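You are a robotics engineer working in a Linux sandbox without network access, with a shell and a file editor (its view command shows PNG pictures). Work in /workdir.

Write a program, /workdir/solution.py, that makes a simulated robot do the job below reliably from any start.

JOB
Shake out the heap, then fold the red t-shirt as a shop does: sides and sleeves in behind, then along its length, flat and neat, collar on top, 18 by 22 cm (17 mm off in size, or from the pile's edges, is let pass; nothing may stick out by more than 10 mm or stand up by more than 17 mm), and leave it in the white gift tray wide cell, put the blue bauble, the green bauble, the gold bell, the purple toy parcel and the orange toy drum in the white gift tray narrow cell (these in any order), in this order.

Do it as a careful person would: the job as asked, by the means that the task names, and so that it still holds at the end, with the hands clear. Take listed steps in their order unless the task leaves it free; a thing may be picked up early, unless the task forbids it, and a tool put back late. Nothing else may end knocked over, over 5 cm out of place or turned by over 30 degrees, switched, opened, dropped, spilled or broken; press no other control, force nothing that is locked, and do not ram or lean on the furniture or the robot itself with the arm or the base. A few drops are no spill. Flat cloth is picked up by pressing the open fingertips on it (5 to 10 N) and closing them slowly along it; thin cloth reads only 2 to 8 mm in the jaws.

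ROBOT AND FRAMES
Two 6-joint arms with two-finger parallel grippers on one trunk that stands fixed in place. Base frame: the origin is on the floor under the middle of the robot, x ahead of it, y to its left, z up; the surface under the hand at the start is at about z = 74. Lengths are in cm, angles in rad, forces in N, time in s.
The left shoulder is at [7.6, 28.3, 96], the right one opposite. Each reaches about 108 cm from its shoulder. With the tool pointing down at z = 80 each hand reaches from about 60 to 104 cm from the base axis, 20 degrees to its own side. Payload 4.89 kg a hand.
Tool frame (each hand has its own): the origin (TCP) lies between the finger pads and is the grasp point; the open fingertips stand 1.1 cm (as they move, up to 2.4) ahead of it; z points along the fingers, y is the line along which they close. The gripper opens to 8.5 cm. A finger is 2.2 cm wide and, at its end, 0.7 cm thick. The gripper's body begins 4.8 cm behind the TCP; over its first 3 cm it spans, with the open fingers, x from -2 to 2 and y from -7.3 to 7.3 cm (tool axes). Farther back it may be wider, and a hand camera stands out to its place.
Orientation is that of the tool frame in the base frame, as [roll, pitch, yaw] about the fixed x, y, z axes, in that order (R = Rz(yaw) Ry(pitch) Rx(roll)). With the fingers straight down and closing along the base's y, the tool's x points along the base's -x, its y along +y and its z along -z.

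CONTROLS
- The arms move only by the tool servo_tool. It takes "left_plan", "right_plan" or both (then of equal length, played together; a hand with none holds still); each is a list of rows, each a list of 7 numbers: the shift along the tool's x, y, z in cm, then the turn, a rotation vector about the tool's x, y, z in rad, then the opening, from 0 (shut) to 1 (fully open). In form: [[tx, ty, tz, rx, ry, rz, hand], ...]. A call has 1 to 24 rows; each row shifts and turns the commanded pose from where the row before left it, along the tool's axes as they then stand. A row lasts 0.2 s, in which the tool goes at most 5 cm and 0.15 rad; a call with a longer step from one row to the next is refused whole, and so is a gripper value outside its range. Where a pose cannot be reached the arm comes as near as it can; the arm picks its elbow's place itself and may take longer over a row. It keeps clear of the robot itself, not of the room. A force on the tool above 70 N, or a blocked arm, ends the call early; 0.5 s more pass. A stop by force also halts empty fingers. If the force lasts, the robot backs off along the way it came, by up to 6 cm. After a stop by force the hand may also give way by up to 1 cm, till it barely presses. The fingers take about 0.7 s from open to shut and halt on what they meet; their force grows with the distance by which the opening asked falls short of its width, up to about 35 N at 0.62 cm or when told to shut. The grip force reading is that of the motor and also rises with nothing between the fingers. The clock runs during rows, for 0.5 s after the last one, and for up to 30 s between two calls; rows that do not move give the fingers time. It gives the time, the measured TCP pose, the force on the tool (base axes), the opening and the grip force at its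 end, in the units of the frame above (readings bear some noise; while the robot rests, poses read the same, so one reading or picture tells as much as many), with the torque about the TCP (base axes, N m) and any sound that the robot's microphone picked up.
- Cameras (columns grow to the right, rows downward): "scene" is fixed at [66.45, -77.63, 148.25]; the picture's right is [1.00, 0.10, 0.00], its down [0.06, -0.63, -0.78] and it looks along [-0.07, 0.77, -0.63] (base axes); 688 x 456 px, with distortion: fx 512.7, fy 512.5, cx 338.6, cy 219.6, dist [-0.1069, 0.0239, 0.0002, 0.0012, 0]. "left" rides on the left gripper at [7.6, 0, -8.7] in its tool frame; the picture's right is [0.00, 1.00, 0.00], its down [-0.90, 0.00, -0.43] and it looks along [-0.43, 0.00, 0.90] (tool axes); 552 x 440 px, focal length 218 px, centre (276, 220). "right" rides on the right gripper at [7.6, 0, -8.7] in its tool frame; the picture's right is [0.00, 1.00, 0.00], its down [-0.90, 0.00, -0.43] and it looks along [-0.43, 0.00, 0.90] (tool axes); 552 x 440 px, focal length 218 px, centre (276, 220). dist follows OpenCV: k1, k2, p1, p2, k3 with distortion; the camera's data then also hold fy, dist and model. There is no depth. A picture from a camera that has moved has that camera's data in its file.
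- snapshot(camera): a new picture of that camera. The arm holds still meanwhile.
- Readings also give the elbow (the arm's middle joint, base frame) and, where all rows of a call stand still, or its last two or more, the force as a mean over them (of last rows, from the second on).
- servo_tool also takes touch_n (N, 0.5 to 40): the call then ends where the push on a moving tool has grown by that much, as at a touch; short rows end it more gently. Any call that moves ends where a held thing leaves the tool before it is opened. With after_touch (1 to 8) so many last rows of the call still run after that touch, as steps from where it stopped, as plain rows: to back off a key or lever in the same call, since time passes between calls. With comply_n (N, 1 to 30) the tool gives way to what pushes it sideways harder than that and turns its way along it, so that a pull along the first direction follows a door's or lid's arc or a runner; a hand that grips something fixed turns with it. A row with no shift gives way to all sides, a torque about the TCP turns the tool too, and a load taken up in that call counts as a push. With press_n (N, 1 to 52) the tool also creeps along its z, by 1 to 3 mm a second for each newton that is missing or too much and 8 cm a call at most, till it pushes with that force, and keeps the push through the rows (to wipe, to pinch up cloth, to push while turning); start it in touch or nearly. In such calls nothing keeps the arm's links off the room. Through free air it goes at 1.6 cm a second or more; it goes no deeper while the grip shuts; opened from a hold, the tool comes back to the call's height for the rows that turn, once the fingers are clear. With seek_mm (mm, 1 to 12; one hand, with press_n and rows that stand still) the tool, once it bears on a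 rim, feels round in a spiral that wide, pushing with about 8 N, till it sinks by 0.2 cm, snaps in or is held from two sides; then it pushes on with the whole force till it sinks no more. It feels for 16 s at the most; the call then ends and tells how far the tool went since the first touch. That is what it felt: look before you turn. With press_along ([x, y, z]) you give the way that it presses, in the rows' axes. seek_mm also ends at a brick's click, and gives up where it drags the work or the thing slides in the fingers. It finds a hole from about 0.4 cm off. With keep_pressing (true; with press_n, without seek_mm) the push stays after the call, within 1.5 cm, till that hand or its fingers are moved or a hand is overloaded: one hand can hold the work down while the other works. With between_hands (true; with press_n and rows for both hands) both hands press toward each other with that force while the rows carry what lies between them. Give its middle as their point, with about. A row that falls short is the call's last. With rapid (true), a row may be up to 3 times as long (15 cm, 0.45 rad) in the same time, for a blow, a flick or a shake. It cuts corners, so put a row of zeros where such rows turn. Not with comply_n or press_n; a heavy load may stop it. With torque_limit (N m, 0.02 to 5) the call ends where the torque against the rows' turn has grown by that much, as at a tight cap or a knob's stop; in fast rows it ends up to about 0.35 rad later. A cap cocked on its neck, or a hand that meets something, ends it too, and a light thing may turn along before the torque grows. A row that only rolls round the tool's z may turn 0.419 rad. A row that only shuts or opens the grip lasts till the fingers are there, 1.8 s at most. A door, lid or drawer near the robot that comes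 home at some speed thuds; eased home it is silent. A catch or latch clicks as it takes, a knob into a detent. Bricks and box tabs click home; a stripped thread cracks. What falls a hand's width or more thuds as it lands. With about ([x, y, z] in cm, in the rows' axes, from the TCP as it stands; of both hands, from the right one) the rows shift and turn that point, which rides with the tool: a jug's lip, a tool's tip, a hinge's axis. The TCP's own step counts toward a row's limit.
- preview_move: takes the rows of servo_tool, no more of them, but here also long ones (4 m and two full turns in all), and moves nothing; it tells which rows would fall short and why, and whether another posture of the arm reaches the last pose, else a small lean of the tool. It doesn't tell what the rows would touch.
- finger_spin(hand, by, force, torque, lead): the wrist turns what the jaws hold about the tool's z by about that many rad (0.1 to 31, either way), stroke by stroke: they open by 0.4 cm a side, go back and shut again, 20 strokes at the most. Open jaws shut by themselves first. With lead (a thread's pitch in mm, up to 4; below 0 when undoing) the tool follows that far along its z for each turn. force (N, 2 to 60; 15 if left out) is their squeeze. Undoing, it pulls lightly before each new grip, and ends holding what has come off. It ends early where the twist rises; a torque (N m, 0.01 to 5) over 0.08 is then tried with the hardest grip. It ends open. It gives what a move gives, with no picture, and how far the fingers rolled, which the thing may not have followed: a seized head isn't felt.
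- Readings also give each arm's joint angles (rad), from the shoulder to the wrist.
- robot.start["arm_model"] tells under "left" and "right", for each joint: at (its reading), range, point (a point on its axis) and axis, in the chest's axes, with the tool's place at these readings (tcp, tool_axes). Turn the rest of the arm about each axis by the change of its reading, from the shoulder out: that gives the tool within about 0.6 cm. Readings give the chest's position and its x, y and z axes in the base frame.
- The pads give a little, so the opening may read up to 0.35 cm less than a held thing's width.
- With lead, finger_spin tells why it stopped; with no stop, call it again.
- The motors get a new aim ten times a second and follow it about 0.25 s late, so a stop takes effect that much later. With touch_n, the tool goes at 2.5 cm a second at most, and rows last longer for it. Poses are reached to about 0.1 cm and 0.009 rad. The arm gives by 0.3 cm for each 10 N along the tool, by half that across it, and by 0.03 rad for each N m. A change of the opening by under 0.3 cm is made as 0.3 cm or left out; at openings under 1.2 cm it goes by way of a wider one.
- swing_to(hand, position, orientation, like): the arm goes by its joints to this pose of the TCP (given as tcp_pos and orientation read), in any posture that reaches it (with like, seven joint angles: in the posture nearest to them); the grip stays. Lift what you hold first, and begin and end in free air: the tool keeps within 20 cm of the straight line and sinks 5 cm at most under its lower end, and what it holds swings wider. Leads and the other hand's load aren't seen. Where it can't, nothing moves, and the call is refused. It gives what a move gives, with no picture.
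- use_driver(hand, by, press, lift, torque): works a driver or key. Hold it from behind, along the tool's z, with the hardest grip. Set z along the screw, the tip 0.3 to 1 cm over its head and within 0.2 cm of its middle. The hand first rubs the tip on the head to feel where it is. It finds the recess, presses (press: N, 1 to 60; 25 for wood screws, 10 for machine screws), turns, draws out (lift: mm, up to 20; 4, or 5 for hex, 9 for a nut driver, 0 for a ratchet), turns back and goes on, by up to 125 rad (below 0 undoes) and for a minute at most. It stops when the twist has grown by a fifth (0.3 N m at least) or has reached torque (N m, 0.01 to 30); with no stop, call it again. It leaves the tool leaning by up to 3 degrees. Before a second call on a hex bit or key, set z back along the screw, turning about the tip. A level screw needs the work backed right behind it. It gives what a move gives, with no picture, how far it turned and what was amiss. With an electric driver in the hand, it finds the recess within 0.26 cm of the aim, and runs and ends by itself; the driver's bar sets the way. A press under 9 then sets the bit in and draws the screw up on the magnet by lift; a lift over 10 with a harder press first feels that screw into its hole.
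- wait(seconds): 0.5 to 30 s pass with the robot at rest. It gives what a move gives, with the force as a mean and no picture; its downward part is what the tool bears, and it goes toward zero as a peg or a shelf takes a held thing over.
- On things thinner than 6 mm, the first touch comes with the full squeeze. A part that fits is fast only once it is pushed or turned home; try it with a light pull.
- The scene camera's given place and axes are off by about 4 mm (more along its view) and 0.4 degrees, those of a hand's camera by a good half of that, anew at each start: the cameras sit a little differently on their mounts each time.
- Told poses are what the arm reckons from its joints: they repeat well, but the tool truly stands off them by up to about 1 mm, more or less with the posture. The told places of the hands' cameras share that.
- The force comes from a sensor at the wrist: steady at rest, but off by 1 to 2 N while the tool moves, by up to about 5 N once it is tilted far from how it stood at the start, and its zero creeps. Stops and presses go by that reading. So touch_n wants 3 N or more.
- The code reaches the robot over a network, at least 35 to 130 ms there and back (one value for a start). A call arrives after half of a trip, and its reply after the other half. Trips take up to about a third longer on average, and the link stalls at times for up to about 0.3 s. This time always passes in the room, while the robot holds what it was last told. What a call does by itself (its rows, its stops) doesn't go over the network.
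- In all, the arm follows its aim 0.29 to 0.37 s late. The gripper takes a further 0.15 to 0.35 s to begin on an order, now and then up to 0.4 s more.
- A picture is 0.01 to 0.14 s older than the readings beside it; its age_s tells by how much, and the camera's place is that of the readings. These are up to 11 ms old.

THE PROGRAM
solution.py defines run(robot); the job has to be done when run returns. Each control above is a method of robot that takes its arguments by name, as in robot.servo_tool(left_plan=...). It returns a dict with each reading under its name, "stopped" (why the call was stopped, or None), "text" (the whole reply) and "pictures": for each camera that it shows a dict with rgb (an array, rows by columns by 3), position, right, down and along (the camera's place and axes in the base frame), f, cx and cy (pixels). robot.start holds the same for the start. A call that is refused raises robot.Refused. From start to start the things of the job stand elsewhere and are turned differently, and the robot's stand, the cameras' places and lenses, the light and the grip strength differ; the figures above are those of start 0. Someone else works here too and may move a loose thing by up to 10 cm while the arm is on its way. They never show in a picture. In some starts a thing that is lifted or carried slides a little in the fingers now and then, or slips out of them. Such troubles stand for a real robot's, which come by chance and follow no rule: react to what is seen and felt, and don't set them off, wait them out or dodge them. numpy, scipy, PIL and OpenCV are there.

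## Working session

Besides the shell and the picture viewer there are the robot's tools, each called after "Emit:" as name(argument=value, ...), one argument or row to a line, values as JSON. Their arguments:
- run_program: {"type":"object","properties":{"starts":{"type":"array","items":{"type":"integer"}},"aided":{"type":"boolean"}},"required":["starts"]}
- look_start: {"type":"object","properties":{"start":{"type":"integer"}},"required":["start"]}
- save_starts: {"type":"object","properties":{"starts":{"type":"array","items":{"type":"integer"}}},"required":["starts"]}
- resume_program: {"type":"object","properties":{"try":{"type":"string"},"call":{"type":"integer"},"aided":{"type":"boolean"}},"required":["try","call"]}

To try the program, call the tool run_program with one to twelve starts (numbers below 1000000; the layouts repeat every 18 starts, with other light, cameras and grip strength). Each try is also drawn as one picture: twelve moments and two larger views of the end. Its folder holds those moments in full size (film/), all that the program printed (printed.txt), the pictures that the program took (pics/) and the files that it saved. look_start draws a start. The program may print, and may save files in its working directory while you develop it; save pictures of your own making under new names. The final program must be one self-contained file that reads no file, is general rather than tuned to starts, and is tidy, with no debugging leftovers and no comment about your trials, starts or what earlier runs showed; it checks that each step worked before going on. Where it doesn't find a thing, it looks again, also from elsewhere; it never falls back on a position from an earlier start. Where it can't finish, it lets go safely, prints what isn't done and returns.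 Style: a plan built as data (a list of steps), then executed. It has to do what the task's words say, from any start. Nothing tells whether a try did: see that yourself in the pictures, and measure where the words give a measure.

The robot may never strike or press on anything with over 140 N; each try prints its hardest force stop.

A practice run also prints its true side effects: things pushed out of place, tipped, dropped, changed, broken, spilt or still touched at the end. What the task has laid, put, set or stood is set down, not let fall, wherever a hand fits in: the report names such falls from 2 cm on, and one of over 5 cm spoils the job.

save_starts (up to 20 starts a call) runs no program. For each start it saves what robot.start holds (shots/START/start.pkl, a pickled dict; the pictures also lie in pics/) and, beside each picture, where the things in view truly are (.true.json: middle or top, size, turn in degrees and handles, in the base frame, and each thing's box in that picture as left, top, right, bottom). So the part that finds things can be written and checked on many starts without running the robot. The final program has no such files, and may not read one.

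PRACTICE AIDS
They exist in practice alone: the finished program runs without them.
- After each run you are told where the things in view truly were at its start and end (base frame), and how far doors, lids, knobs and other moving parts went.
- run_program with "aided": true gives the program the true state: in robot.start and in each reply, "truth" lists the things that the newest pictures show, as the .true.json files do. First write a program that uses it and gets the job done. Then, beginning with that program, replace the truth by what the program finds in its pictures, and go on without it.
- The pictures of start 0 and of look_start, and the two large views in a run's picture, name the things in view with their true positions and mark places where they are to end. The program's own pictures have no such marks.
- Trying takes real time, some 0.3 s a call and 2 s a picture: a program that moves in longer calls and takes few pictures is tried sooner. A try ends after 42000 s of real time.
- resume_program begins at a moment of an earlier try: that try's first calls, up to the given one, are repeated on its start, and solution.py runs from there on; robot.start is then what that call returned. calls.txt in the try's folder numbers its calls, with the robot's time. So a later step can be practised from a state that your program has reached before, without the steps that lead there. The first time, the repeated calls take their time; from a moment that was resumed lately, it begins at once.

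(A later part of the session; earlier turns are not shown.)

```bash
cd /workdir && cat src/c_cloth.py | head -420
```

```text
# ------------------------------------------------------------------ the workplace

class Workplace(Arms):
    """The arms at the table: knows where the mat and the tray are, and how to get a view."""

    def __init__(self, robot):
        super().__init__(robot)
        self.mat = self.tray = None

    def raised(self, hand):
        """The hand's pose, lifted clear of the things on the table."""
        return within_reach(hand, self.spot(hand), max(self.height(hand), 9.0), self.axes(hand))

    def go(self, poses):
        """Takes empty hands to these poses, opening them on the way."""
        ways = {h: [self.raised(h), (*pose, JAW)] for h, pose in poses.items()
                if np.linalg.norm(self.tcp(h) - pose[0]) > 0.5 or not np.allclose(self.axes(h), pose[1], atol=0.03)}
        if ways:
            self.move(ways)

    def rest_pose(self, hand):
        if hand == "left":
            return (*(self.mat.centre + (6, 47)), 104), fingers_down(0, -0.3)
        return (*(self.mat.centre + (-2, -6)), 106), fingers_down()

    def parked(self):
        """A pose of the left hand that leaves the tray to the right one."""
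        return (58, self.tray.centre[1] + 42, 112), fingers_down()

    def view_from(self, hand, tcp, axes):
        """Takes a picture from this pose, with the other hand at rest unless it holds something."""
        self.go({h: (tcp, axes) if h == hand else self.rest_pose(h) for h in HANDS if h not in self.holding})
        return self.picture(hand)

    def find_mat(self):
        """Looks over the right half of the table, and again from over the mat if it was not all in view."""
        spots = [np.array(spot, float) for spot in ((62, -30), (55, -10), (55, -50), (55, 10))]
        for _ in range(6):
            spot = spots.pop(0)
            self.go({"right": ((*spot, 122), fingers_down(0, -0.2)),
                     "left": ((58, spot[1] + 50, 112), fingers_down(0, -0.2))})
            try:
                self.mat = Mat(Chart(self.picture("right"), spot, (45, 60), height=0))
            except Trouble:
                spots.append(spot)
                continue
            log("mat", self.mat.near, self.mat.far, self.mat.right, self.mat.left, self.mat.whole)  #D
            if self.mat.whole or np.linalg.norm(self.mat.centre + (6, 0) - spot) < 4:
                return
            spots.insert(0, self.mat.centre + (6, 0))
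        raise Trouble("the green mat was not found")

    def find_tray(self):
        """Looks for the tray to the left of the mat; returns the picture that shows it."""
        tcp, axes = self.rest_pose("left")
        for shift in ((0, 0, 0), (0, 0, 12), (10, 10, 8), (-6, 14, 8), (4, -10, 8)):
            picture = self.view_from("left", np.add(tcp, shift), axes)
            try:
                self.tray = Tray(picture, np.add(tcp, shift)[:2] - (5, 0))
                log("tray", self.tray.pose, self.tray.score, self.tray.shown)  #D
                return picture
            except Trouble:
                continue
        raise Trouble("the gift tray was not found")

    def see_shirt(self):
        """The shirt as it lies on the mat."""
        middle = np.array([self.mat.near + 24, self.mat.centre[1]])
        for shift in ((7, 0), (10, 12), (4, -12)):
            picture = self.view_from("right", (*(middle + shift), 117), fingers_down(0, -0.22))
            self.truth()  #D
            try:
                return Shirt(Chart(picture, middle, (34, 42)), self.mat)
            except Trouble:
                continue
        raise Trouble("the shirt is not on the mat")

    def see_pile(self):
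        """The shirt as it lies in the tray."""
        picture = self.find_tray()
        self.truth()  #D
        return Shirt(Chart(picture, self.tray.wide, (24, 24), height=1.8), self.tray)


# ------------------------------------------------------------------ the shirt

# Where to pinch, the line along which the fingers close, the way to shift if they close empty, the turn about the
# vertical after lifting, the (spot, height) path that must be in reach afterwards, and the sideways lean on it.
Grip = namedtuple("Grip", "spot closing inward twist path lean", defaults=(0.0, (), None))

TOP_SHARE = 0.468           # the strip is picked up this far down from the collar
# Held by two corners: how far the shirt hangs down, and how far apart the hands may go.
HOLDS = {"diagonal": (31, 49.0), "sleeves": (31, 45.5), "hem": (40, 30.2)}
STRIP_WIDTHS = np.array([17.4, 16.6])   # at the shoulders and the hem: the side folds give when the strip is lifted
STRETCH = 2.0               # keeps the line of a side fold from sagging between the hands
LAY_TILT, SECOND_DRAG, FOLD_GAIN, INSET, LAND_STEP, ROLL = 0.5, 0.0, 0.2, 4.3, 3.0, 0.0
# A side fold as (inward from the fold line, height): up until the flap hangs, then out so that it trails.
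SHOULDER_PATH = [(3, 5), (8, 11), (14.5, 17.5), (16.5, 17.5), (16.5, 14), (13, 11.5), (10, 9), (5.5, 5.2), (2.5, 3)]
HEM_PATH = [(2, 4), (6, 8), (11, 12.5), (13, 13), (13, 11), (11, 8.5), (10, 6.5), (5.5, 5.2), (2.5, 3)]
PATHS = {"left": (SHOULDER_PATH, HEM_PATH), "right": (SHOULDER_PATH, HEM_PATH)}
# The lean of the left and the right hand in a side fold, best first: fingers that point inward aim the flap there.
FOLD_LEANS = {"left": [(-0.6, 0.6)], "right": [(-0.6, 0.6)]}
# The last fold as (from the cell's middle toward the fold, height): both halves touch down, then trail.
TRAY_PATH = [(-9, 22.5), (-12, 22.2), (-11.5, 20.5), (-8, 17.8), (0, 11.5), (7, 5.5), (8.6, 2.0)]


class Folder:
    """The steps that concern the shirt. Each checks its result and raises Trouble if that is not right."""

    def __init__(self, work):
        self.work = work
        self.grasp = {}             # the hands at work on the cloth, and the orientation each tries to keep
        self.drape = None           # the shirt as it was last laid down
        self.lay = None             # its edges, once it lies flat

    # ---- handling cloth

    @staticmethod
    def stance(hand, grip, pitch):
        """The hand's orientation for the pinch and for carrying, with its camera turned from the other hand."""
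        usual = (-0.4 if hand == "left" else 0.4) - grip.twist / 2
        yaw, lean = square_on(hand, grip.spot, usual + (bearing(grip.closing) - usual) % np.pi - np.pi / 2, pitch)
        return fingers_down(yaw, lean), fingers_down(yaw + grip.twist, pitch)

    def choose(self, options, pitch):
        """The first of the options (hand -> Grip) that the arms can reach, and their stances for it."""
        for grips in options:
            stances = {h: self.stance(h, grip, pitch) for h, grip in grips.items()}
            ways = {h: [self.work.raised(h)] + [(tcp_over(grips[h].spot, height, axes), axes) for height in (8, 0.3)]
                    for h, (axes, _) in stances.items()}
            onward = self.along({h: grip.path for h, grip in grips.items()}, {h: stances[h][1] for h in grips},
                                {h: grip.lean for h, grip in grips.items() if grip.lean is not None})
            if self.work.reaches({h: ways[h] + onward[h] for h in grips}):
                return grips, stances
        raise Trouble("the cloth is out of reach")

    def pinch(self, options, width=2.5, force=6.0, pitch=0.0):
        """Presses the open fingertips on the cloth and closes them; returns the option that was taken."""
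        work = self.work
        grips, stances = self.choose(options, pitch)
        self.grasp.update({h: stances[h][1] for h in grips})
        for attempt in range(3):
            poses = {h: (grip.spot + 0.8 * attempt * grip.inward, stances[h][0])
                     for h, grip in grips.items() if h not in work.holding}
            work.move({h: [work.raised(h), (tcp_over(spot, 13 if len(grips) == 1 else 8, axes), axes, width), (tcp_over(spot, 5.2, axes),)]
                       for h, (spot, axes) in poses.items()})
            work.move({h: [(tcp_over(spot, -1.2, axes),)] for h, (spot, axes) in poses.items()}, step=0.5, touch_n=4)
            work.set_jaws({h: 0 for h in poses}, press_n=force + attempt)
            work.say("pinch")  #D
            work.holding |= {h for h in poses if work.opening(h) > EMPTY}
            if work.holding >= set(grips):
                return grips
        raise Trouble("the fingers closed without cloth")

    @staticmethod
    def along(paths, grasp, leans):
        """Poses for paths of (spot, height). The hands lean where their reach needs it, and, unless `leans` says
        otherwise, apart where one works behind the other, so that the arms pass each other."""
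        ways = {h: [] for h in paths}
        for points in zip(*paths.values()):
            hinge = unit(np.subtract(points[0][0], points[-1][0]))
            for h, (spot, height) in zip(paths, points):
                lean = leans.get(h, 0.6 * hinge[0] ** 2 * (-1 if h == "left" else 1)) * min(1, height / 8)
                ways[h].append(within_reach(h, spot, height, turn([lean, 0, 0]) @ grasp[h], hinge))
        return ways

    def carry(self, paths, step=4.3, leans=()):
        """Takes the fingertips along paths of (spot, height)."""
        work = self.work
        points = {h: np.array([[*spot, height] for spot, height in [(work.spot(h), work.height(h)), *path]])
                  for h, path in paths.items()}
        counts = np.ceil(np.max([np.linalg.norm(np.diff(p, axis=0), axis=1) for p in points.values()], 0) / step + 1e-6)
        shares = np.concatenate([leg + np.arange(1, n + 1) / n for leg, n in enumerate(counts)])
        points = {h: np.array([np.interp(shares, np.arange(len(p)), c) for c in p.T]).T for h, p in points.items()}
        work.move(self.along({h: [(row[:2], row[2]) for row in p] for h, p in points.items()}, self.grasp, dict(leans)), step=4.9)

    def carry_level(self, path, span, step=4.3, leans=()):
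        """Carries with `span` from the right hand to the left; the path is that of their middle."""
        self.carry({h: [(spot + side * span / 2, height) for spot, height in path] for h, side in zip(HANDS, (1, -1))}, step, leans)

    def span(self):
        return self.work.spot("left") - self.work.spot("right")

    def shake(self, stroke=7.0):
        work = self.work
        work.send({h: [[*(work.axes(h).T @ (0, 0, way * stroke)), 0, 0, 0, 0] for way in (-1, 1) * 3] + [[0] * 7]
                   for h in work.holding}, rapid=True)

    def tighten(self, most):
        """Moves the hands apart bit by bit until the cloth between them is just taut, or they are `most` apart."""
        work, pulls = self.work, []
        while True:
            pulls.append((work.reading["right_contact_force"][1] - work.reading["left_contact_force"][1]) / 2)
            gain = min(1.7, most - np.linalg.norm(self.span()))
            if gain < 0.3 or pulls[-1] > np.median(pulls[:3]) + 1.2:
                log("     pulls", np.array(pulls))  #D
                work.say("taut")  #D
                return
            work.move({h: [(work.tcp(h) + (0, side * gain / 2, 0),)] for h, side in zip(HANDS, (1, -1))})

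    def release(self, width=2.4):
        if self.grasp:
            self.work.set_jaws({h: width for h in self.grasp})
        self.grasp = {}

    def let_go(self):
        """Lowers onto the mat whatever cloth is still held, and opens the hands."""
        work = self.work
        for _ in range(2):
            if not (work.holding and self.grasp):
                break
            middle, goal = np.mean([work.spot(h) for h in self.grasp], 0), work.mat.centre + (0, 8)
            path = [(goal, 3)] if work.mat.covers(middle, 5.0) else [(middle, 48), (goal, 48), (goal, 3)]
            try:
                self.carry({h: [(spot + work.spot(h) - middle, height) for spot, height in path] for h in self.grasp})
                break
            except Trouble:
                continue
        self.release(3.0)

    # ---- shaking out and spreading

    def shake_out(self):
        """Hangs the shirt from one tip and shakes it, takes the end that hung lowest too, and lays it down."""
        work, mat = self.work, self.work.mat
        try:
            shirt, lift = work.see_shirt(), 14
        except Trouble:
            shirt, lift = work.see_pile(), 56
            work.go({"left": work.parked()})
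        tips = shirt.tips()
        if self.drape:
            tips.sort(key=lambda tip: -tip[1] @ self.drape.trail)
        self.drape = None
        self.pinch(({"right": grip} for grip in self.tip_grips(shirt, tips)), width=3.0)
        lane = mat.near + 18
        self.carry({"right": [(work.spot("right"), lift), ((lane, mat.centre[1] + 8), max(lift, 45)), ((lane, mat.left - 8), 58)]})
        self.shake()
        work.truth()  #D
        self.carry({"right": [((lane, mat.left - 9), 52), ((lane, mat.right + 3), 9)]})
        picture = work.view_from("left", (lane, mat.left - 5, 104), fingers_down(-np.pi / 2, 0.2))
        shirt = Shirt(Chart(picture, (lane, mat.left - 16), (24, 24)), mat)
        tip = shirt.points[np.argmax(np.linalg.norm(shirt.points - work.spot("right"), axis=1))]
        way = unit(tip - shirt.points[np.linalg.norm(shirt.points - tip, axis=1) < 5].mean(0))
        log("end", tip, way)  #D
        self.pinch(({"left": grip} for grip in self.tip_grips(shirt, [(tip, way), (tip, LEFT)])), width=3.0)
        self.lay_out(-1, *HOLDS["diagonal"])

    @staticmethod
    def tip_grips(shirt, tips):
        for tip, way in tips:
            try:
                yield Grip(shirt.purchase(tip, way, normal(way), 2.4), normal(way), -way)
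            except Trouble:
                continue

    def corner_grips(self, kind):
        """The ways to share both hem corners or both sleeve tips between the hands; none if they do not lie free."""
        shirt, options = self.drape.shirt, []
        corners = sorted(self.drape.corners(kind), key=lambda corner: corner[0] @ (0.5, -1))
        for pair in (corners, corners[::-1]) if corners else ():
            along = unit(pair[0][0] - pair[1][0])
            twist, grips = bearing(along[::-1]), {}
            with suppress(Trouble):
                for hand, (near, way) in zip(HANDS, pair):
                    closing = normal(along if kind == "hem" else way)
                    grips[hand] = Grip(shirt.purchase(near, way, closing, 2.5) - 0.5 * way, closing, -way, twist)
                if abs(twist) < 2.2:
                    options.append(grips)
        return options

    def lay_out(self, trail, hang, most):
        """Stretches the shirt between both hands, shakes it, and draws it over the mat so that it trails flat."""
        work, mat = self.work, self.work.mat
        apart = min(np.linalg.norm(self.span()), most) - 1.5
        middle = np.array([mat.near + (12 if trail < 0 else 26), mat.centre[1]])
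        self.carry({h: [(work.spot(h) + 0.08 * (middle - work.spot(h)), 12), (middle + side * apart / 2 * LEFT, 44)]
                    for h, side in zip(HANDS, (1, -1))})
        self.shake()
        self.tighten(most)
        apart, depth = np.linalg.norm(self.span()) - 0.2, hang + 4
        spare = np.clip((mat.far - mat.near - depth) / 2, -2.5, 3)
        low = np.clip(56 - depth / 2, mat.near + spare, max(mat.near + spare, mat.far - depth - 1))
        end = low + 2 if trail > 0 else low + depth - 3
        start = np.clip(end + trail * (hang + 2), mat.near + 0.5, mat.far - 1.5)
        lane = min(mat.centre[1] + 3, mat.left - 5 - apart / 2)
        self.grasp = {h: turn([0, trail * LAY_TILT * (hang > 35), 0]) @ axes for h, axes in self.grasp.items()}
        self.carry_level([(np.array([x, lane]), height) for x, height in (
            (start, hang + 7), (start, hang + 3), (start - trail, hang + 0.5), (start - 4.5 * trail, hang - 2.3),
            (end + 3 * trail, 3.8), (end, 1.6))], apart * LEFT)
        work.say("laid")  #D
        self.release(2.6)
        self.drape = drape = Drape(work.see_shirt(), np.array([end - 1.5 * trail, lane]), trail * AHEAD)
        log("drape t=%.0f apart" % work.reading["clock"], apart, "trail", trail, "match", drape.match, drape.fit, "flat", drape.flat, "print", drape.shirt.print_area, [k for k in CORNERS if drape.corners(k)])  #D
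        DEBUG(drape)  #D

    def lies_ready(self):
        """Whether the shirt lies flat, straight and face up."""
        drape = self.drape
        if not (drape.flat and drape.match > 0.87 and drape.shirt.star is not None):
            return False
        self.lay = lay = Lay(drape.shirt, drape.place(np.array([0, LENGTH])) - drape.place(np.zeros(2))).straightened()
        log("lay len", lay.length, "collar err", lay.collar_error, "widths", lay.width(0.55), lay.width(0.9), "down", lay.down, "neck off", lay.neck - (lay.side(1, 0.6) + lay.side(-1, 0.6)) / 2, "star v", lay.star - lay.collar)  #D
        return (abs(lay.down[0]) > 0.97 and lay.length > LENGTH - 1.5 and lay.collar_error < 0.45
                and min(map(lay.width, (0.55, 0.72, 0.9))) > BODY_WIDTH - 1.1)

    def spread(self):
        """Takes the shirt by better corners and lays it down again until it lies flat and face up."""
        turned = False
        for _ in range(7):
            drape = self.drape
            if self.lies_ready():
                return
            face_down = not turned and drape.shirt.print_area < 1.5 and not drape.covered(PRINT_FOOT)
            kinds = [kind for kind in (("sleeves", "hem") if face_down else ("hem", "sleeves")) if self.corner_grips(kind)]
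            if drape.match < 0.84 or not kinds:
                raise Trouble("no pair of corners lies free")
            turned = face_down and len(kinds) == 2
            log("round", kinds[0], "turn" * turned)  #D
            self.pinch(self.corner_grips(kinds[0]))
            side = np.sign((self.work.spot("left") - drape.shirt.centre) @ normal(self.span()))
            self.drape = None
            self.lay_out(-side if turned else side, *HOLDS[kinds[0]])
        raise Trouble("the shirt will not lie flat")

    # ---- folding

    @staticmethod
    def fold_options(ends, out, drag, leans):
        """Ways to share a side fold between the hands; `drag` draws the shirt outward as well."""
        for before in sorted({max(0.0, drag - 4), drag if drag > 4 else 0.0}):
            grips = []
            for spot, path, inward in sorted(ends, key=lambda end: end[0][0]):
                path = [(0, 2.0), *path, (0, 1.6), (before - drag, 1.0)]
                pulls = np.interp(range(len(path)), (0, 2, len(path) - 4, len(path) - 1), (0, STRETCH / 2, STRETCH / 2, 0))
                grips.append(Grip(spot, out, inward, path=[(spot + (before - d) * out - pull * inward, height)
                                                           for (d, height), pull in zip(path, pulls)]))
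            for lean in leans:
                yield {h: grip._replace(lean=roll) for h, grip, roll in zip(HANDS, grips, lean)}
            yield dict(zip(HANDS, grips[::-1]))

    def fold_side(self, name):
        """Lifts the shirt along one fold line and lays it back so that the side and sleeve trail under it."""
        work, lay, first = self.work, self.lay, name == "left"
        self.drape = None
        side = np.sign(normal(lay.down)[1]) * (1 if first else -1)
        if first:
            shoulder, hem = np.array([lay.neck, (lay.side(1, 1) + lay.side(-1, 1)) / 2]) + side * (STRIP_WIDTHS / 2 + 0.3)
        else:
            shoulder, hem = np.array([lay.side(-side, 0), lay.side(-side, 1)]) + side * STRIP_WIDTHS
        ends = [(lay.place(shoulder, lay.top(shoulder) + 2.0), PATHS[name][0], lay.down),
                (lay.place(hem, lay.bottom(hem) - 2.2), PATHS[name][1], -lay.down)]
        drag = max(5.0, min(-16.0, work.mat.left - 8) - ends[0][0][1]) if first else SECOND_DRAG
        grips = self.pinch(self.fold_options(ends, side * normal(lay.down), drag, FOLD_LEANS[name]), width=3.0)
        log("     leans", [g.lean for g in grips.values()], "drag", drag, "before", (grips["left"].path[0][0] - grips["left"].spot)[1])  #D
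        self.carry({h: [(spot + work.spot(h) - grip.spot, height) for spot, height in grip.path]
                    for h, grip in grips.items()}, 3.5, {h: grip.lean for h, grip in grips.items() if grip.lean is not None})
        self.release()
        self.lay = lay = Lay(work.see_shirt(), lay.down)
        edge, widths = lay.edge(side, 0.09, 0.96), [lay.width(share) for share in (0.1, 0.3, 0.5, 0.7, 0.9)]
        crooked = np.ptp(edge - np.polyval(np.polyfit(range(len(edge)), edge, 1), range(len(edge))))
        off_centre = abs(side * (lay.side(side, 0.3) - lay.neck) - STRIP_WIDTHS[0] / 2)
        log("fold t=%.0f" % work.reading["clock"], name, "edge range", np.ptp(edge), crooked, "widths", *widths, "neck to edge", side * (lay.side(side, 0.3) - lay.neck), "len", lay.length, lay.collar_error, "star v", lay.star - lay.collar)  #D
        DEBUG(lay)  #D
        if crooked > 1.5 or off_centre > 1.4 or abs(lay.length - LENGTH - 1) > 2.2:
            raise Untidy("the fold is not straight")
        if not first and np.abs(np.subtract(widths, STRIP_WIDTHS.mean())).max() > 1.2:
            raise Untidy(f"the strip is {min(widths):.1f} to {max(widths):.1f} cm wide")

    def fold_into_tray(self):
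        """Picks the strip up at half its length and draws it into the wide cell, the hem half underneath."""
        work, lay = self.work, self.lay
        work.find_tray()
        way, side = np.sign(lay.down[0]), np.sign(normal(lay.down)[1])
        twist = bearing(work.tray.along) - bearing(way * lay.down)
        self.pinch([{h: Grip(lay.place(lay.side(s, 0.5) - s * INSET, lay.collar + TOP_SHARE * lay.length), lay.down, np.zeros(2), twist)
                     for h, s in zip(HANDS, (side, -side))}], width=7.0, force=8.0, pitch=0.4 if INSET < 5 else 0.5)
        apart, middle = np.linalg.norm(self.span()) + FOLD_GAIN, work.spot("right") + self.span() / 2
        self.carry_level([(middle, 14), (middle, 31), (work.tray.wide - 9 * way * work.tray.along, 31)], apart * normal(work.tray.along), leans={"left": -ROLL, "right": ROLL})
        work.say("hung"); work.truth()  #D
        try:
            moved = Tray(work.picture("left"), work.tray.centre)
            log("tray again", moved.pose, moved.score, moved.shown)  #D
            if np.linalg.norm(moved.wide - work.tray.wide) > 1.2:
                work.tray = moved
        except Trouble:
            print("The cloth hides the tray; going by the look just before.")
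        onward, across = way * work.tray.along, normal(work.tray.along)
        self.carry_level([(work.tray.wide + x * onward, height) for x, height in [(-9, 28), *TRAY_PATH]], apart * across, step=LAND_STEP, leans={"left": -ROLL, "right": ROLL})
        work.say("laid")  #D
        self.release()
        self.pat([work.tray.wide + 9.5 * onward + y * across for y in (-6.5, 0, 6.5)])
        self.check_pile(onward)

    def pat(self, spots):
        """Presses the fold down where it stood up between the fingers."""
        work, axes = self.work, fingers_down()
        work.move({h: [(work.tcp(h) + (0, 0, 8),)] for h in HANDS})
        work.go({"right": work.rest_pose("right")})
        for spot in spots:
            work.move({"left": [(tcp_over(work.spot("left"), 7, work.axes("left")),), (tcp_over(spot, 7, axes), axes, 2.0),
                                (tcp_over(spot, 5, axes),)]})
            work.move({"left": [(tcp_over(spot, 0.3, axes),)]}, step=0.5, touch_n=6)
        work.move({"left": [(tcp_over(work.spot("left"), 9, axes),)]})

    def check_pile(self, down):
        """Measures the folded shirt in the tray."""
        work = self.work
        work.find_tray()
        pile = Pile([work.view_from("left", (*(work.tray.wide + (6, y)), z), fingers_down(0, -0.3))
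                     for y, z in ((-4, 94), (4, 94), (0, 100))], work.tray, down)
        work.truth()  #D
        log("pile t=%.0f len" % work.reading["clock"], pile.length, "width", pile.width, "usual", pile.usual_width, "widths", *[pile.lay.width(share) for share in (0.15, 0.3, 0.5, 0.7, 0.85)], "height", pile.height, "bulge", pile.bulge, "juts", pile.juts, "star u", pile.lay.neck, "axis", pile.lay.down)  #D
        DEBUG(pile)  #D
        if abs(pile.length - 22) > 1.4 or pile.width > 19.6 or pile.usual_width < 16.5:
            raise Untidy(f"the pile measures {pile.usual_width:.1f} to {pile.width:.1f} by {pile.length:.1f} cm")
        if pile.jut > 1.0:
            raise Untidy(f"something sticks out by {pile.jut:.1f} cm")
```

```bash
cd /workdir && tail -5 src/c_cloth.py; cat src/b_see.py
```

```text
            raise Untidy(f"the pile measures {pile.usual_width:.1f} to {pile.width:.1f} by {pile.length:.1f} cm")
        if pile.jut > 1.0:
            raise Untidy(f"something sticks out by {pile.jut:.1f} cm")
        if pile.bulge > 1.5 or pile.height > 3.9:
            raise Untidy(f"the pile is {pile.height:.1f} cm high with a bulge of {pile.bulge:.1f} cm")


# ------------------------------------------------------------------ seeing

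def pixel_of(picture, points):
    """Where points of the room lie in a hand camera's picture (column, row)."""
    ray = np.asarray(points, float) - picture["position"]
    depth = np.maximum(ray @ picture["along"], 1e-3)
    return np.stack([picture["cx"] + picture["f"] * (ray @ picture["right"]) / depth,
                     picture["cy"] + picture["f"] * (ray @ picture["down"]) / depth], -1) - 0.5


def disc(radius):
    return cv2.getStructuringElement(cv2.MORPH_ELLIPSE, (2 * radius + 1, 2 * radius + 1))


def largest(mask):
    labels, count = ndimage.label(mask)
    return labels == 1 + np.argmax(np.bincount(labels.ravel())[1:]) if count else mask


def hull(mask):
    corners = cv2.convexHull(np.argwhere(mask)[:, ::-1].astype(np.int32))
    return cv2.fillConvexPoly(np.zeros(mask.shape, np.uint8), corners, 1) > 0


class Chart:
    """A hand camera's picture redrawn as a plan of the table, at `height` above it."""

    def __init__(self, picture, centre, half, height=0.4, cell=0.2):
        self.cell, self.height, self.eye = cell, height, np.asarray(picture["position"], float) - (0, 0, TABLE)
        self.corner = np.asarray(centre, float) - half
        size = np.round(2 * np.asarray(half) / cell).astype(int)
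        self.places = self.corner + cell * np.moveaxis(np.indices(size), 0, -1)
        column, row = np.moveaxis(pixel_of(picture, np.dstack([self.places, np.full(size, TABLE + height)])), -1, 0)
        rows, columns = picture["rgb"].shape[:2]
        past_fingers = (row < 0.565 * rows) | ((abs(column - columns / 2) < 0.1 * columns) & (row < 0.8 * rows))
        self.seen = (column > 0) & (column < columns - 1) & (row > 0) & past_fingers
        self.rgb = cv2.remap(cv2.GaussianBlur(picture["rgb"].astype(np.float32), (0, 0), 0.7),
                             column.astype(np.float32), row.astype(np.float32), cv2.INTER_LINEAR)
        r, g, b = np.moveaxis(self.rgb / (self.rgb.sum(-1, keepdims=True) + 12), -1, 0)
        self.red = (r - g > 0.11) & (g - b < 0.05)
        self.green = (g - r > 0.055) & (g - b > -0.012)
        self.hue, self.saturation, _ = np.moveaxis(cv2.cvtColor(self.rgb / 255, cv2.COLOR_RGB2HSV), -1, 0)

    def coloured(self, hues, saturation):
        return (self.hue > hues[0]) & (self.hue < hues[1]) & (self.saturation > saturation) & self.seen

    def opened(self, mask, radius):
        return cv2.morphologyEx(mask.astype(np.uint8), cv2.MORPH_OPEN, disc(round(radius / self.cell))) > 0

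    def closed(self, mask, radius):
        return cv2.morphologyEx(mask.astype(np.uint8), cv2.MORPH_CLOSE, disc(round(radius / self.cell))) > 0

    def area(self, mask):
        return float(mask.sum()) * self.cell ** 2

    def read(self, layer, places):
        """The values of a layer of this chart at places on the table."""
        index = np.moveaxis((np.asarray(places) - self.corner) / self.cell, -1, 0)
        return ndimage.map_coordinates(layer.astype(np.float32), index, order=1)


class Mat:
    """The green mat: its middle, and the bounds of the part that nothing else stands on."""

    def __init__(self, chart):
        free = largest(chart.opened(ndimage.binary_fill_holes(chart.closed(chart.green | chart.red, 0.6)), 3.0))
        if chart.area(free & chart.green) < 600:
            raise Trouble("no green mat in view")
        x, y = chart.places[free].T
        (self.near, end), (self.right, self.left) = np.percentile(x, [0.3, 99.7]), np.percentile(y, [0.3, 99.7])
        self.centre = np.array([self.near + end, self.right + self.left]) / 2
        lanes = abs(chart.places[0, :, 1] - self.centre[1] - 3) < 20
        self.far = float(np.percentile(np.where(free, chart.places[..., 0], 0).max(0)[lanes], 2))
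        self.whole = bool(chart.seen[ndimage.binary_dilation(free, iterations=4)].mean() > 0.985)

    def covers(self, places, margin=0.5):
        x, y = np.moveaxis(places, -1, 0)
        return (x > self.near - 1.5 + margin) & (x < self.far + 1 - margin) & (abs(y - self.centre[1]) < (self.left - self.right) / 2 - margin)


class Tray:
    """The gift tray, found by the bright lines of its rim. Its own axes run along and across the cells."""

    RIM, FLOOR = 4.0, 0.4
    HALF, WALLS = 13.9, (-15.05, -8.8, 15.05)
    LINES = np.vstack([np.linspace((-HALF, WALLS[0]), (-HALF, WALLS[2]), 60),
                       np.linspace((HALF, WALLS[0]), (HALF, WALLS[2]), 60),
                       np.linspace(np.c_[[-HALF] * 3, WALLS], np.c_[[HALF] * 3, WALLS], 56).reshape(-1, 2)])

    def __init__(self, picture, near):
        chart = Chart(picture, near, (30, 30), self.RIM)
        light = np.log(chart.rgb.min(-1) + 20)
        lines = cv2.morphologyEx(light, cv2.MORPH_TOPHAT, disc(3)).clip(0, 0.15) / 0.15 * chart.seen
        lines = cv2.GaussianBlur(lines.astype(np.float32), (0, 0), 1.0)
        guesses = []
        for angle in np.r_[-0.6:0.61:0.03, np.pi - 0.6:np.pi + 0.61:0.03]:
            pattern = np.zeros((211, 211), np.float32)
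            pattern[tuple(np.round(self.placed(self.LINES, (0, 0, angle)) / chart.cell + 105).astype(int).T)] = 1
            _, score, _, (column, row) = cv2.minMaxLoc(cv2.matchTemplate(np.pad(lines, 30), pattern, cv2.TM_CCORR))
            guesses.append((score, *chart.places[row + 75, column + 75], angle))
        start = np.array(max(guesses)[1:])
        self.pose = optimize.minimize(lambda pose: -chart.read(lines, self.placed(self.LINES, pose)).mean(), start,
                                      method="Nelder-Mead",
                                      options=dict(initial_simplex=np.vstack([start, start + np.diag([0.2, 0.2, 0.01])]))).x
        rim = self.placed(self.LINES, self.pose)
        self.score, self.shown = chart.read(lines, rim).sum() / max(1, chart.read(chart.seen, rim).sum()), chart.read(chart.seen, rim).mean()  #D
        if chart.read(lines, rim).sum() < 0.4 * max(chart.read(chart.seen, rim).sum(), 0.6 * len(rim)):
            raise Trouble("no gift tray in view")
        self.centre = self.pose[:2]
        self.along = heading(self.pose[2]) * np.sign(np.cos(self.pose[2]))
        self.narrow, self.wide = self.placed(np.c_[(0, 0), np.convolve(self.WALLS, (0.5, 0.5), "valid")], self.pose)

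    @staticmethod
    def placed(points, pose):
        return np.asarray(pose[:2]) + points @ np.array([heading(pose[2]), normal(heading(pose[2]))])

    def holds(self, cell, places, margin):
        """Whether places lie in a cell (0 narrow, 1 wide), at least `margin` from its walls."""
        along, across = (np.subtract(places, self.centre) @ way for way in (heading(self.pose[2]), normal(heading(self.pose[2]))))
        return (abs(along) < self.HALF - margin) & (across > self.WALLS[cell] + margin) & (across < self.WALLS[cell + 1] - margin)

    def covers(self, places, margin=0.5):
        return self.holds(1, places, margin)


class Shirt:
    """The shirt's outline in a chart and the star of its print; `ground` is the mat or the tray."""

    def __init__(self, chart, ground):
        self.chart, self.ground = chart, ground
        red, free = chart.opened(chart.red & chart.seen, 0.4), ground.covers(chart.places)
        if chart.area(red & free) < 40:
            raise Trouble("no red shirt in view")
        pale = chart.rgb[..., 1] > 1.9 * np.median(chart.rgb[red & free][:, 1])
        motif = chart.opened(pale & ~chart.green & ground.covers(chart.places, 2.0) & hull(red & free), 0.4)
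        pieces, _ = ndimage.label(chart.closed(red | motif, 0.4))
        self.mask = ndimage.binary_fill_holes(pieces == np.argmax(np.bincount(pieces[red & free])))
        self.print_area = chart.area(motif & self.mask)
        star = largest(chart.coloured((30, 65), 0.4) & self.mask)
        self.star = chart.places[star].mean(0) if chart.area(star) > 1.5 else None
        self.points = chart.places[self.mask]
        self.centre = self.points.mean(0)

    def tips(self):
        """The places within safe reach that stick out most, best first, each with the way it points."""
        points = self.points[self.ground.covers(self.points, 2.0 if isinstance(self.ground, Mat) else 5.0)]
        away = points - self.centre
        spread = np.linalg.norm(away, axis=1)
        found = []
        while spread.max(initial=0) > 0 and len(found) < 4:
            best = np.argmax(spread)
            found.append((points[best], unit(away[best])))
            spread[away @ found[-1][1] > 0.75 * spread] = 0
        if not found:
            raise Trouble("no part of the shirt lies where it can be pinched")
        return found

    def purchase(self, near, outward, closing, width, radius=7.0):
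        """The spot farthest `outward`, around `near`, at which both open fingertips stand on cloth."""
        around = self.points[np.linalg.norm(self.points - near, axis=1) < radius]
        feet = [closing * a * (width / 2 + 0.45) + normal(closing) * b for a in (-1, 0, 1) for b in (-0.8, 0, 0.8)]
        margin = 0.3 if isinstance(self.ground, Mat) else 2.5
        around = around[np.all([(self.chart.read(self.mask, around + foot) > 0.5) & self.ground.covers(around + foot, margin)
                                for foot in feet], 0)]
        if not len(around):
            raise Trouble("no cloth to pinch where a corner should be")
        return around[np.argmax(around @ outward - 0.15 * np.linalg.norm(around - near, axis=1))]


# The flat shirt: across from its middle, and down from the tips of its collar.
HALF_OUTLINE = [(0, 1.3), (3, 0.9), (5, 0), (9, 2.0), (13.3, 4.5), (23.8, 9.2), (19.5, 18), (16, 16.5), (16, 42.2)]
OUTLINE = np.array(HALF_OUTLINE + [(-a, b) for a, b in HALF_OUTLINE[::-1]])
LENGTH, BODY_WIDTH = 42.2, 32.0
PRINT_FOOT = np.array([0, 20.5])
CORNERS = {"hem": ((16, 42.2), (0.7, 0.7)), "sleeves": ((23.8, 9.2), (0.97, -0.25))}    # place, way it points


class Drape:
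    """The flat shirt with one crease along `line`, fitted to the outline of a shirt laid down by two hands."""

    FINE, ORIGIN = 0.25, np.array([-26.0, -2.0])

    def __init__(self, shirt, line, trail):
        self.shirt, self.line, self.trail = shirt, line, trail
        pattern = np.zeros((210, 190), np.uint8)
        cv2.fillPoly(pattern, [np.round((OUTLINE - self.ORIGIN) / self.FINE).astype(np.int32)[:, ::-1]], 1)
        self.pattern = cv2.GaussianBlur(pattern.astype(np.float32), (0, 0), 1.6)
        self.grid = np.moveaxis(np.mgrid[-36:37, -5:53], 0, -1).astype(float)
        self.outline = cv2.GaussianBlur(shirt.mask.astype(np.float32), (0, 0), 2.0)
        target = self.seen(0.0, 0.0)
        along = (target * self.grid[..., 0]).sum() / target.sum()
        guesses = []
        for angle in np.arange(0, 2 * np.pi, np.pi / 24):
            depth = OUTLINE @ normal(heading(angle))
            for offset in np.arange(depth.min(), (depth.min() + depth.max()) / 2 + 1, 2.0):
                shift = (OUTLINE @ heading(angle)).mean()
                model = self.model(angle, offset, shift)
                shift += (model * self.grid[..., 0]).sum() / model.sum() - along
                guesses.append((self.overlap(self.model(angle, offset, shift), target), angle, offset, shift))
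        fits = [optimize.minimize(self.misfit, start, method="Nelder-Mead", options=dict(
                    maxfev=220, initial_simplex=np.vstack([start, start + np.diag([0.08, 1.5, 1.5, 0.05, 1.2])])))
                for start in (np.array([*guess[1:], 0, 0]) for guess in sorted(guesses)[-6:])]
        best = min(fits, key=lambda fit: fit.fun)
        self.match, self.fit = 1 - best.fun, best.x
        self.flat = self.model(*best.x[:3]).sum() > 0.95 * self.pattern.sum() * self.FINE ** 2

    def cloth_at(self, points):
        index = ((points - self.ORIGIN) / self.FINE).astype(np.float32)
        return cv2.remap(self.pattern, index[..., 1], index[..., 0], cv2.INTER_LINEAR)

    def model(self, angle, offset, shift):
        along, across = heading(angle), normal(heading(angle))
        foot, depth = (self.grid[..., :1] + shift) * along + offset * across, self.grid[..., 1:] * across
        both = np.maximum(self.cloth_at(foot + depth), self.cloth_at(foot - depth))
        return both * np.clip(self.grid[..., 1] + 0.5, 0, 1)

    def frame(self, skew, lag):
        trail = heading(bearing(self.trail) + skew)
        return self.line + lag * trail, np.array([normal(trail), trail])

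    def seen(self, skew, lag):
        origin, axes = self.frame(skew, lag)
        return self.shirt.chart.read(self.outline, origin + self.grid @ axes)

    @staticmethod
    def overlap(a, b):
        return np.minimum(a, b).sum() / np.maximum(a, b).sum()

    def misfit(self, fit):
        astray = max(0, abs(fit[3]) - 0.2) + 0.05 * max(0, abs(fit[4]) - 3)
        return 1 - self.overlap(self.model(*fit[:3]), self.seen(*fit[3:])) + astray

    def place(self, point):
        """Where a point of the flat shirt lies on the table."""
        angle, offset, shift = self.fit[:3]
        origin, axes = self.frame(*self.fit[3:])
        return origin + np.array([point @ heading(angle) - shift, abs(point @ normal(heading(angle)) - offset)]) @ axes

    def covered(self, point):
        """Whether another part of the shirt lies over or under this point of it."""
        across = normal(heading(self.fit[0]))
        depth = point @ across - self.fit[1]
        return abs(depth) > 4 and self.cloth_at((point - 2 * depth * across)[None, None])[0, 0] > 0.1

    def corners(self, kind):
        """Both hem corners or both sleeve tips as (place, way it points); neither if one is covered."""
        found = []
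        for side in (1, -1):
            corner, way = np.array(CORNERS[kind]) * (side, 1)
            inner = corner - 2.5 * way
            if self.covered(inner):
                return []
            pointing = self.place(inner) - self.place(inner - 4 * way)
            found.append((self.place(inner) + 2.5 * unit(pointing), unit(pointing)))
        return found


class Lay:
    """The edges of a shirt that lies straight, measured across (u) and down (v) in its own frame."""

    STEP = 0.1

    def __init__(self, shirt, down):
        if shirt.star is None:
            raise Trouble("the shirt's print does not show")
        self.shirt, self.down = shirt, unit(down)
        self.measure()
        self.neck, self.star = np.array([normal(self.down), self.down]) @ (shirt.star - shirt.centre)
        across = np.linspace(-6, 6, 49)
        shape = np.interp(abs(across), *np.array(HALF_OUTLINE[:5]).T)
        gaps = min((self.top(self.neck + shift + across) - shape for shift in np.linspace(-1, 1, 11)), key=np.std)
        self.collar, self.collar_error = gaps.mean(), gaps.std()
        self.hem = float(np.median(self.bottom(self.side(1, 1) / 2 + self.side(-1, 1) / 2 + across)))
        self.length = self.hem - self.collar

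    def measure(self):
        self.u = self.v = np.arange(-30, 30, self.STEP)
        places = self.place(self.u[:, None, None], self.v[None, :, None])
        cloth = self.shirt.chart.read(ndimage.gaussian_filter(self.shirt.mask * 1.0, 1.0), places) > 0.5
        self.sides = {-1: self.u[cloth.argmax(0)], 1: self.u[::-1][cloth[::-1].argmax(0)]}
        self.tops = np.where(cloth.any(1), self.v[cloth.argmax(1)], self.v[-1])
        self.bottoms = self.v[::-1][cloth[:, ::-1].argmax(1)]
        self.first, self.last = self.v[cloth.any(0)][[0, -1]]

    def straightened(self):
        """The same shirt, measured along the line from its star to the middle of its hem."""
        middle = (self.side(1, 1) + self.side(-1, 1)) / 2
        return Lay(self.shirt, self.place(middle, self.hem - 5) - self.shirt.star)

    def place(self, u, v):
        return self.shirt.centre + u * normal(self.down) + v * self.down

    def top(self, u):
        return np.interp(u, self.u, self.tops)

    def bottom(self, u):
        return np.interp(u, self.u, self.bottoms)

    def edge(self, side, start, end):
        """One side's edge between two shares of the length, counted from the collar."""
        share = (self.v - self.first) / (self.last - self.first)
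        return self.sides[side][(share >= start) & (share <= end)]

    def side(self, side, share):
        """Where one side's edge runs at a share of the length."""
        share = np.clip(share, 0.15, 0.88)
        return float(np.median(self.edge(side, share - 0.07, share + 0.07)))

    def width(self, share):
        return self.side(1, share) - self.side(-1, share)


class Pile:
    """The folded shirt in the wide cell, from three pictures; the last one is taken from straight above."""

    LEVELS = np.arange(0.8, 7.5, 0.15)

    def __init__(self, pictures, tray, down):
        chart = Chart(pictures[-1], tray.wide, (17, 15), 2.2, cell=0.1)
        self.shirt = shirt = Shirt(chart, tray)
        if shirt.star is None or tray.holds(1, shirt.points, -0.6).mean() < 0.99:
            raise Trouble("the shirt does not lie face up in the wide cell")
        red, away = chart.closed(chart.red & shirt.mask, 0.2), chart.places - shirt.star
        shirt.mask = ndimage.binary_fill_holes(red | hull(red) & (away @ down > 0) & (abs(away @ normal(down)) < 6))

        heights, sure = self.relief(pictures, chart)
        rims = tray.placed(np.linspace(np.c_[(-10, -10), tray.WALLS[1:]], np.c_[(10, 10), tray.WALLS[1:]]), tray.pose)
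        heights += tray.RIM - tray.FLOOR - np.median(chart.read(heights, rims), 0).mean()
        cloth = cv2.erode(red.astype(np.uint8), disc(6)) > 0
        usual, self.height = np.percentile(heights[cloth & (sure >= np.percentile(sure[cloth], 5))], (50, 98.5))
        self.bulge = self.height - usual
        self.heights, self.sure = heights, sure  #D

        lay = Lay(shirt, down)
        middles = lay.edge(1, 0.1, 0.8) / 2 + lay.edge(-1, 0.1, 0.8) / 2
        self.lay = lay = Lay(shirt, down + np.polyfit(lay.STEP * np.arange(len(middles)), middles, 1)[0] * normal(down))
        across = np.linspace(lay.side(-1, 0.5), lay.side(1, 0.5), 80)
        edges = [lay.edge(1, 0, 1), -lay.edge(-1, 0, 1), -lay.top(across), lay.bottom(across)]
        usual, most = np.array([np.percentile(edge, (60, 100)) for edge in edges]).T
        self.width, self.length, self.usual_width = most[:2].sum(), most[2:].sum(), usual[:2].sum()
        self.jut = (most - usual).max()
        self.juts = most - usual  #D

    def relief(self, pictures, chart):
        """At each place, the level at which the pictures' grain agrees best, and how well it does."""
        greys = [np.log(picture["rgb"].sum(-1, dtype=np.float32) + 30) for picture in pictures]
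        scores = []
        for level in self.LEVELS:
            points = np.dstack([chart.places, np.full(chart.seen.shape, TABLE + level)])
            grains = [self.grain(cv2.remap(grey, pixel_of(picture, points).astype(np.float32), None, cv2.INTER_LINEAR))
                      for picture, grey in zip(pictures, greys)]
            scores.append(cv2.GaussianBlur(np.mean([a * b for a, b in combinations(grains, 2)], 0), (0, 0), 6))
        return ndimage.median_filter(self.LEVELS[np.argmax(scores, 0)], 7), np.max(scores, 0)

    @staticmethod
    def grain(view):
        fine = cv2.GaussianBlur(view, (0, 0), 0.8) - cv2.GaussianBlur(view, (0, 0), 4)
        return fine / np.sqrt(cv2.GaussianBlur(fine ** 2, (0, 0), 3) + 1e-5)


# Its width in the jaws and by how much they may squeeze it; the height at which its outline is measured, that
# outline's area from straight above and how it grows with a slanting view; its hues; its place along the cell.
Trinket = namedtuple("Trinket", "width squeeze level area growth hues slot")
TRINKETS = {
    "purple toy parcel": Trinket(3.0, 0.2, 1.4, 7.2, 0.6, (245, 315), 10.1),
    "orange toy drum": Trinket(3.0, 0.2, 2.6, 7.0, 0.0, (10, 28), -10.1),
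    "gold bell": Trinket(3.0, 0.2, 1.2, 7.0, 0.4, (29, 58), 0.0),
    "blue bauble": Trinket(3.45, 0.41, 1.8, 9.0, 0.3, (205, 240), 4.9),
    "green bauble": Trinket(3.45, 0.41, 1.8, 9.0, 0.3, (115, 162), -4.9),
}


class Sighting:
    """A trinket in one picture: where it is if it stands as high as the tray's floor, and how it is turned."""

    def __init__(self, picture, name, near, half):
        trinket = TRINKETS[name]
        chart = Chart(picture, near, half, Tray.FLOOR + trinket.level, cell=0.1)
        self.eye, self.height = chart.eye, chart.height
        found = []
        for blob, colour in list(self.white_discs(chart) if "drum" in name else ()) or self.coloured_blobs(chart, name):
            slant = np.linalg.norm(chart.places[blob].mean(0) - self.eye[:2]) / (self.eye[2] - self.height)
            misfit = abs(np.log(chart.area(blob) / trinket.area / (1 + trinket.growth * slant)))
            inner, outer = (cv2.dilate(blob.astype(np.uint8), disc(radius)) > 0 for radius in (3, 9))
            unlike = np.log((chart.rgb[outer & ~inner] + 10) / (np.median(chart.rgb[blob & colour], 0) + 10))
            contrast = np.percentile(np.linalg.norm(unlike, axis=1), 20)
            self.all = getattr(self, "all", []) + [(*chart.places[blob].mean(0).round(1), round(chart.area(blob), 1), round(misfit, 2), round(contrast, 2))]  #D
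            if misfit < 0.6 and contrast > (0.15 if "drum" in name else 0.28) and chart.seen[inner].all():
                found.append((min(contrast, 1.0) - misfit, blob))
        if not found:
            raise Trouble(f"no {name} in view")
        blob = max(found, key=lambda entry: entry[0])[1]
        self.spot = chart.places[blob].mean(0)
        self.area = chart.area(blob)  #D
        slope = np.stack(np.gradient(cv2.GaussianBlur(chart.saturation, (0, 0), 1.2)), -1)[blob] @ (1, 1j)
        self.yaw = float(np.angle((slope ** 4 / (abs(slope) ** 2 + 1e-9)).sum()) / 4)

    @staticmethod
    def pieces(chart, mask):
        labels, _ = ndimage.label(chart.opened(mask, 0.9))
        areas = np.bincount(labels.ravel()) * chart.cell ** 2
        return [labels == i for i in np.flatnonzero((areas > 4.5) & (areas < 24))]

    def coloured_blobs(self, chart, name):
        hues = TRINKETS[name].hues
        for least in np.arange(0.42 if hues[1] < 60 else 0.18, 0.6, 0.08):
            colour = chart.opened(chart.coloured(hues, least), 0.1)
            for piece in self.pieces(chart, ndimage.binary_fill_holes(chart.closed(colour, 1.1 if "parcel" in name else 0.6))):
                yield hull(piece), colour

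    def white_discs(self, chart):
        """An upright drum shows little but its round white head."""
        light = chart.rgb.min(-1) * chart.seen
        for share in 0.92 ** np.arange(1, 8):
            white = light > share * np.percentile(light, 99.8)
            for piece in self.pieces(chart, white):
                radius = np.linalg.norm(chart.places[piece] - chart.places[piece].mean(0), axis=1).max()
                self.rnd = getattr(self, "rnd", []) + [(*chart.places[piece].mean(0).round(1), share, round(chart.area(piece) / np.pi / radius ** 2, 2))]  #D
                if chart.area(piece) > 0.9 * np.pi * radius ** 2:
                    yield piece, white

    def crossed(self, other):
        """With a sighting from elsewhere: the trinket's spot, and the height of what it stands on."""
        mine, its = ((s.eye[:2] - s.spot) / (s.eye[2] - s.height) for s in (self, other))
        rise = (other.spot - self.spot) @ (mine - its) / ((mine - its) @ (mine - its))
        log("     crossed", self.spot, other.spot, "rise", rise, "areas", self.area, other.area)  #D
        if np.linalg.norm(self.spot - other.spot + rise * (mine - its)) > 0.9 or not -2 < rise < 5:
            raise Trouble("it has moved")
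        return self.spot + rise * mine, Tray.FLOOR + rise
```

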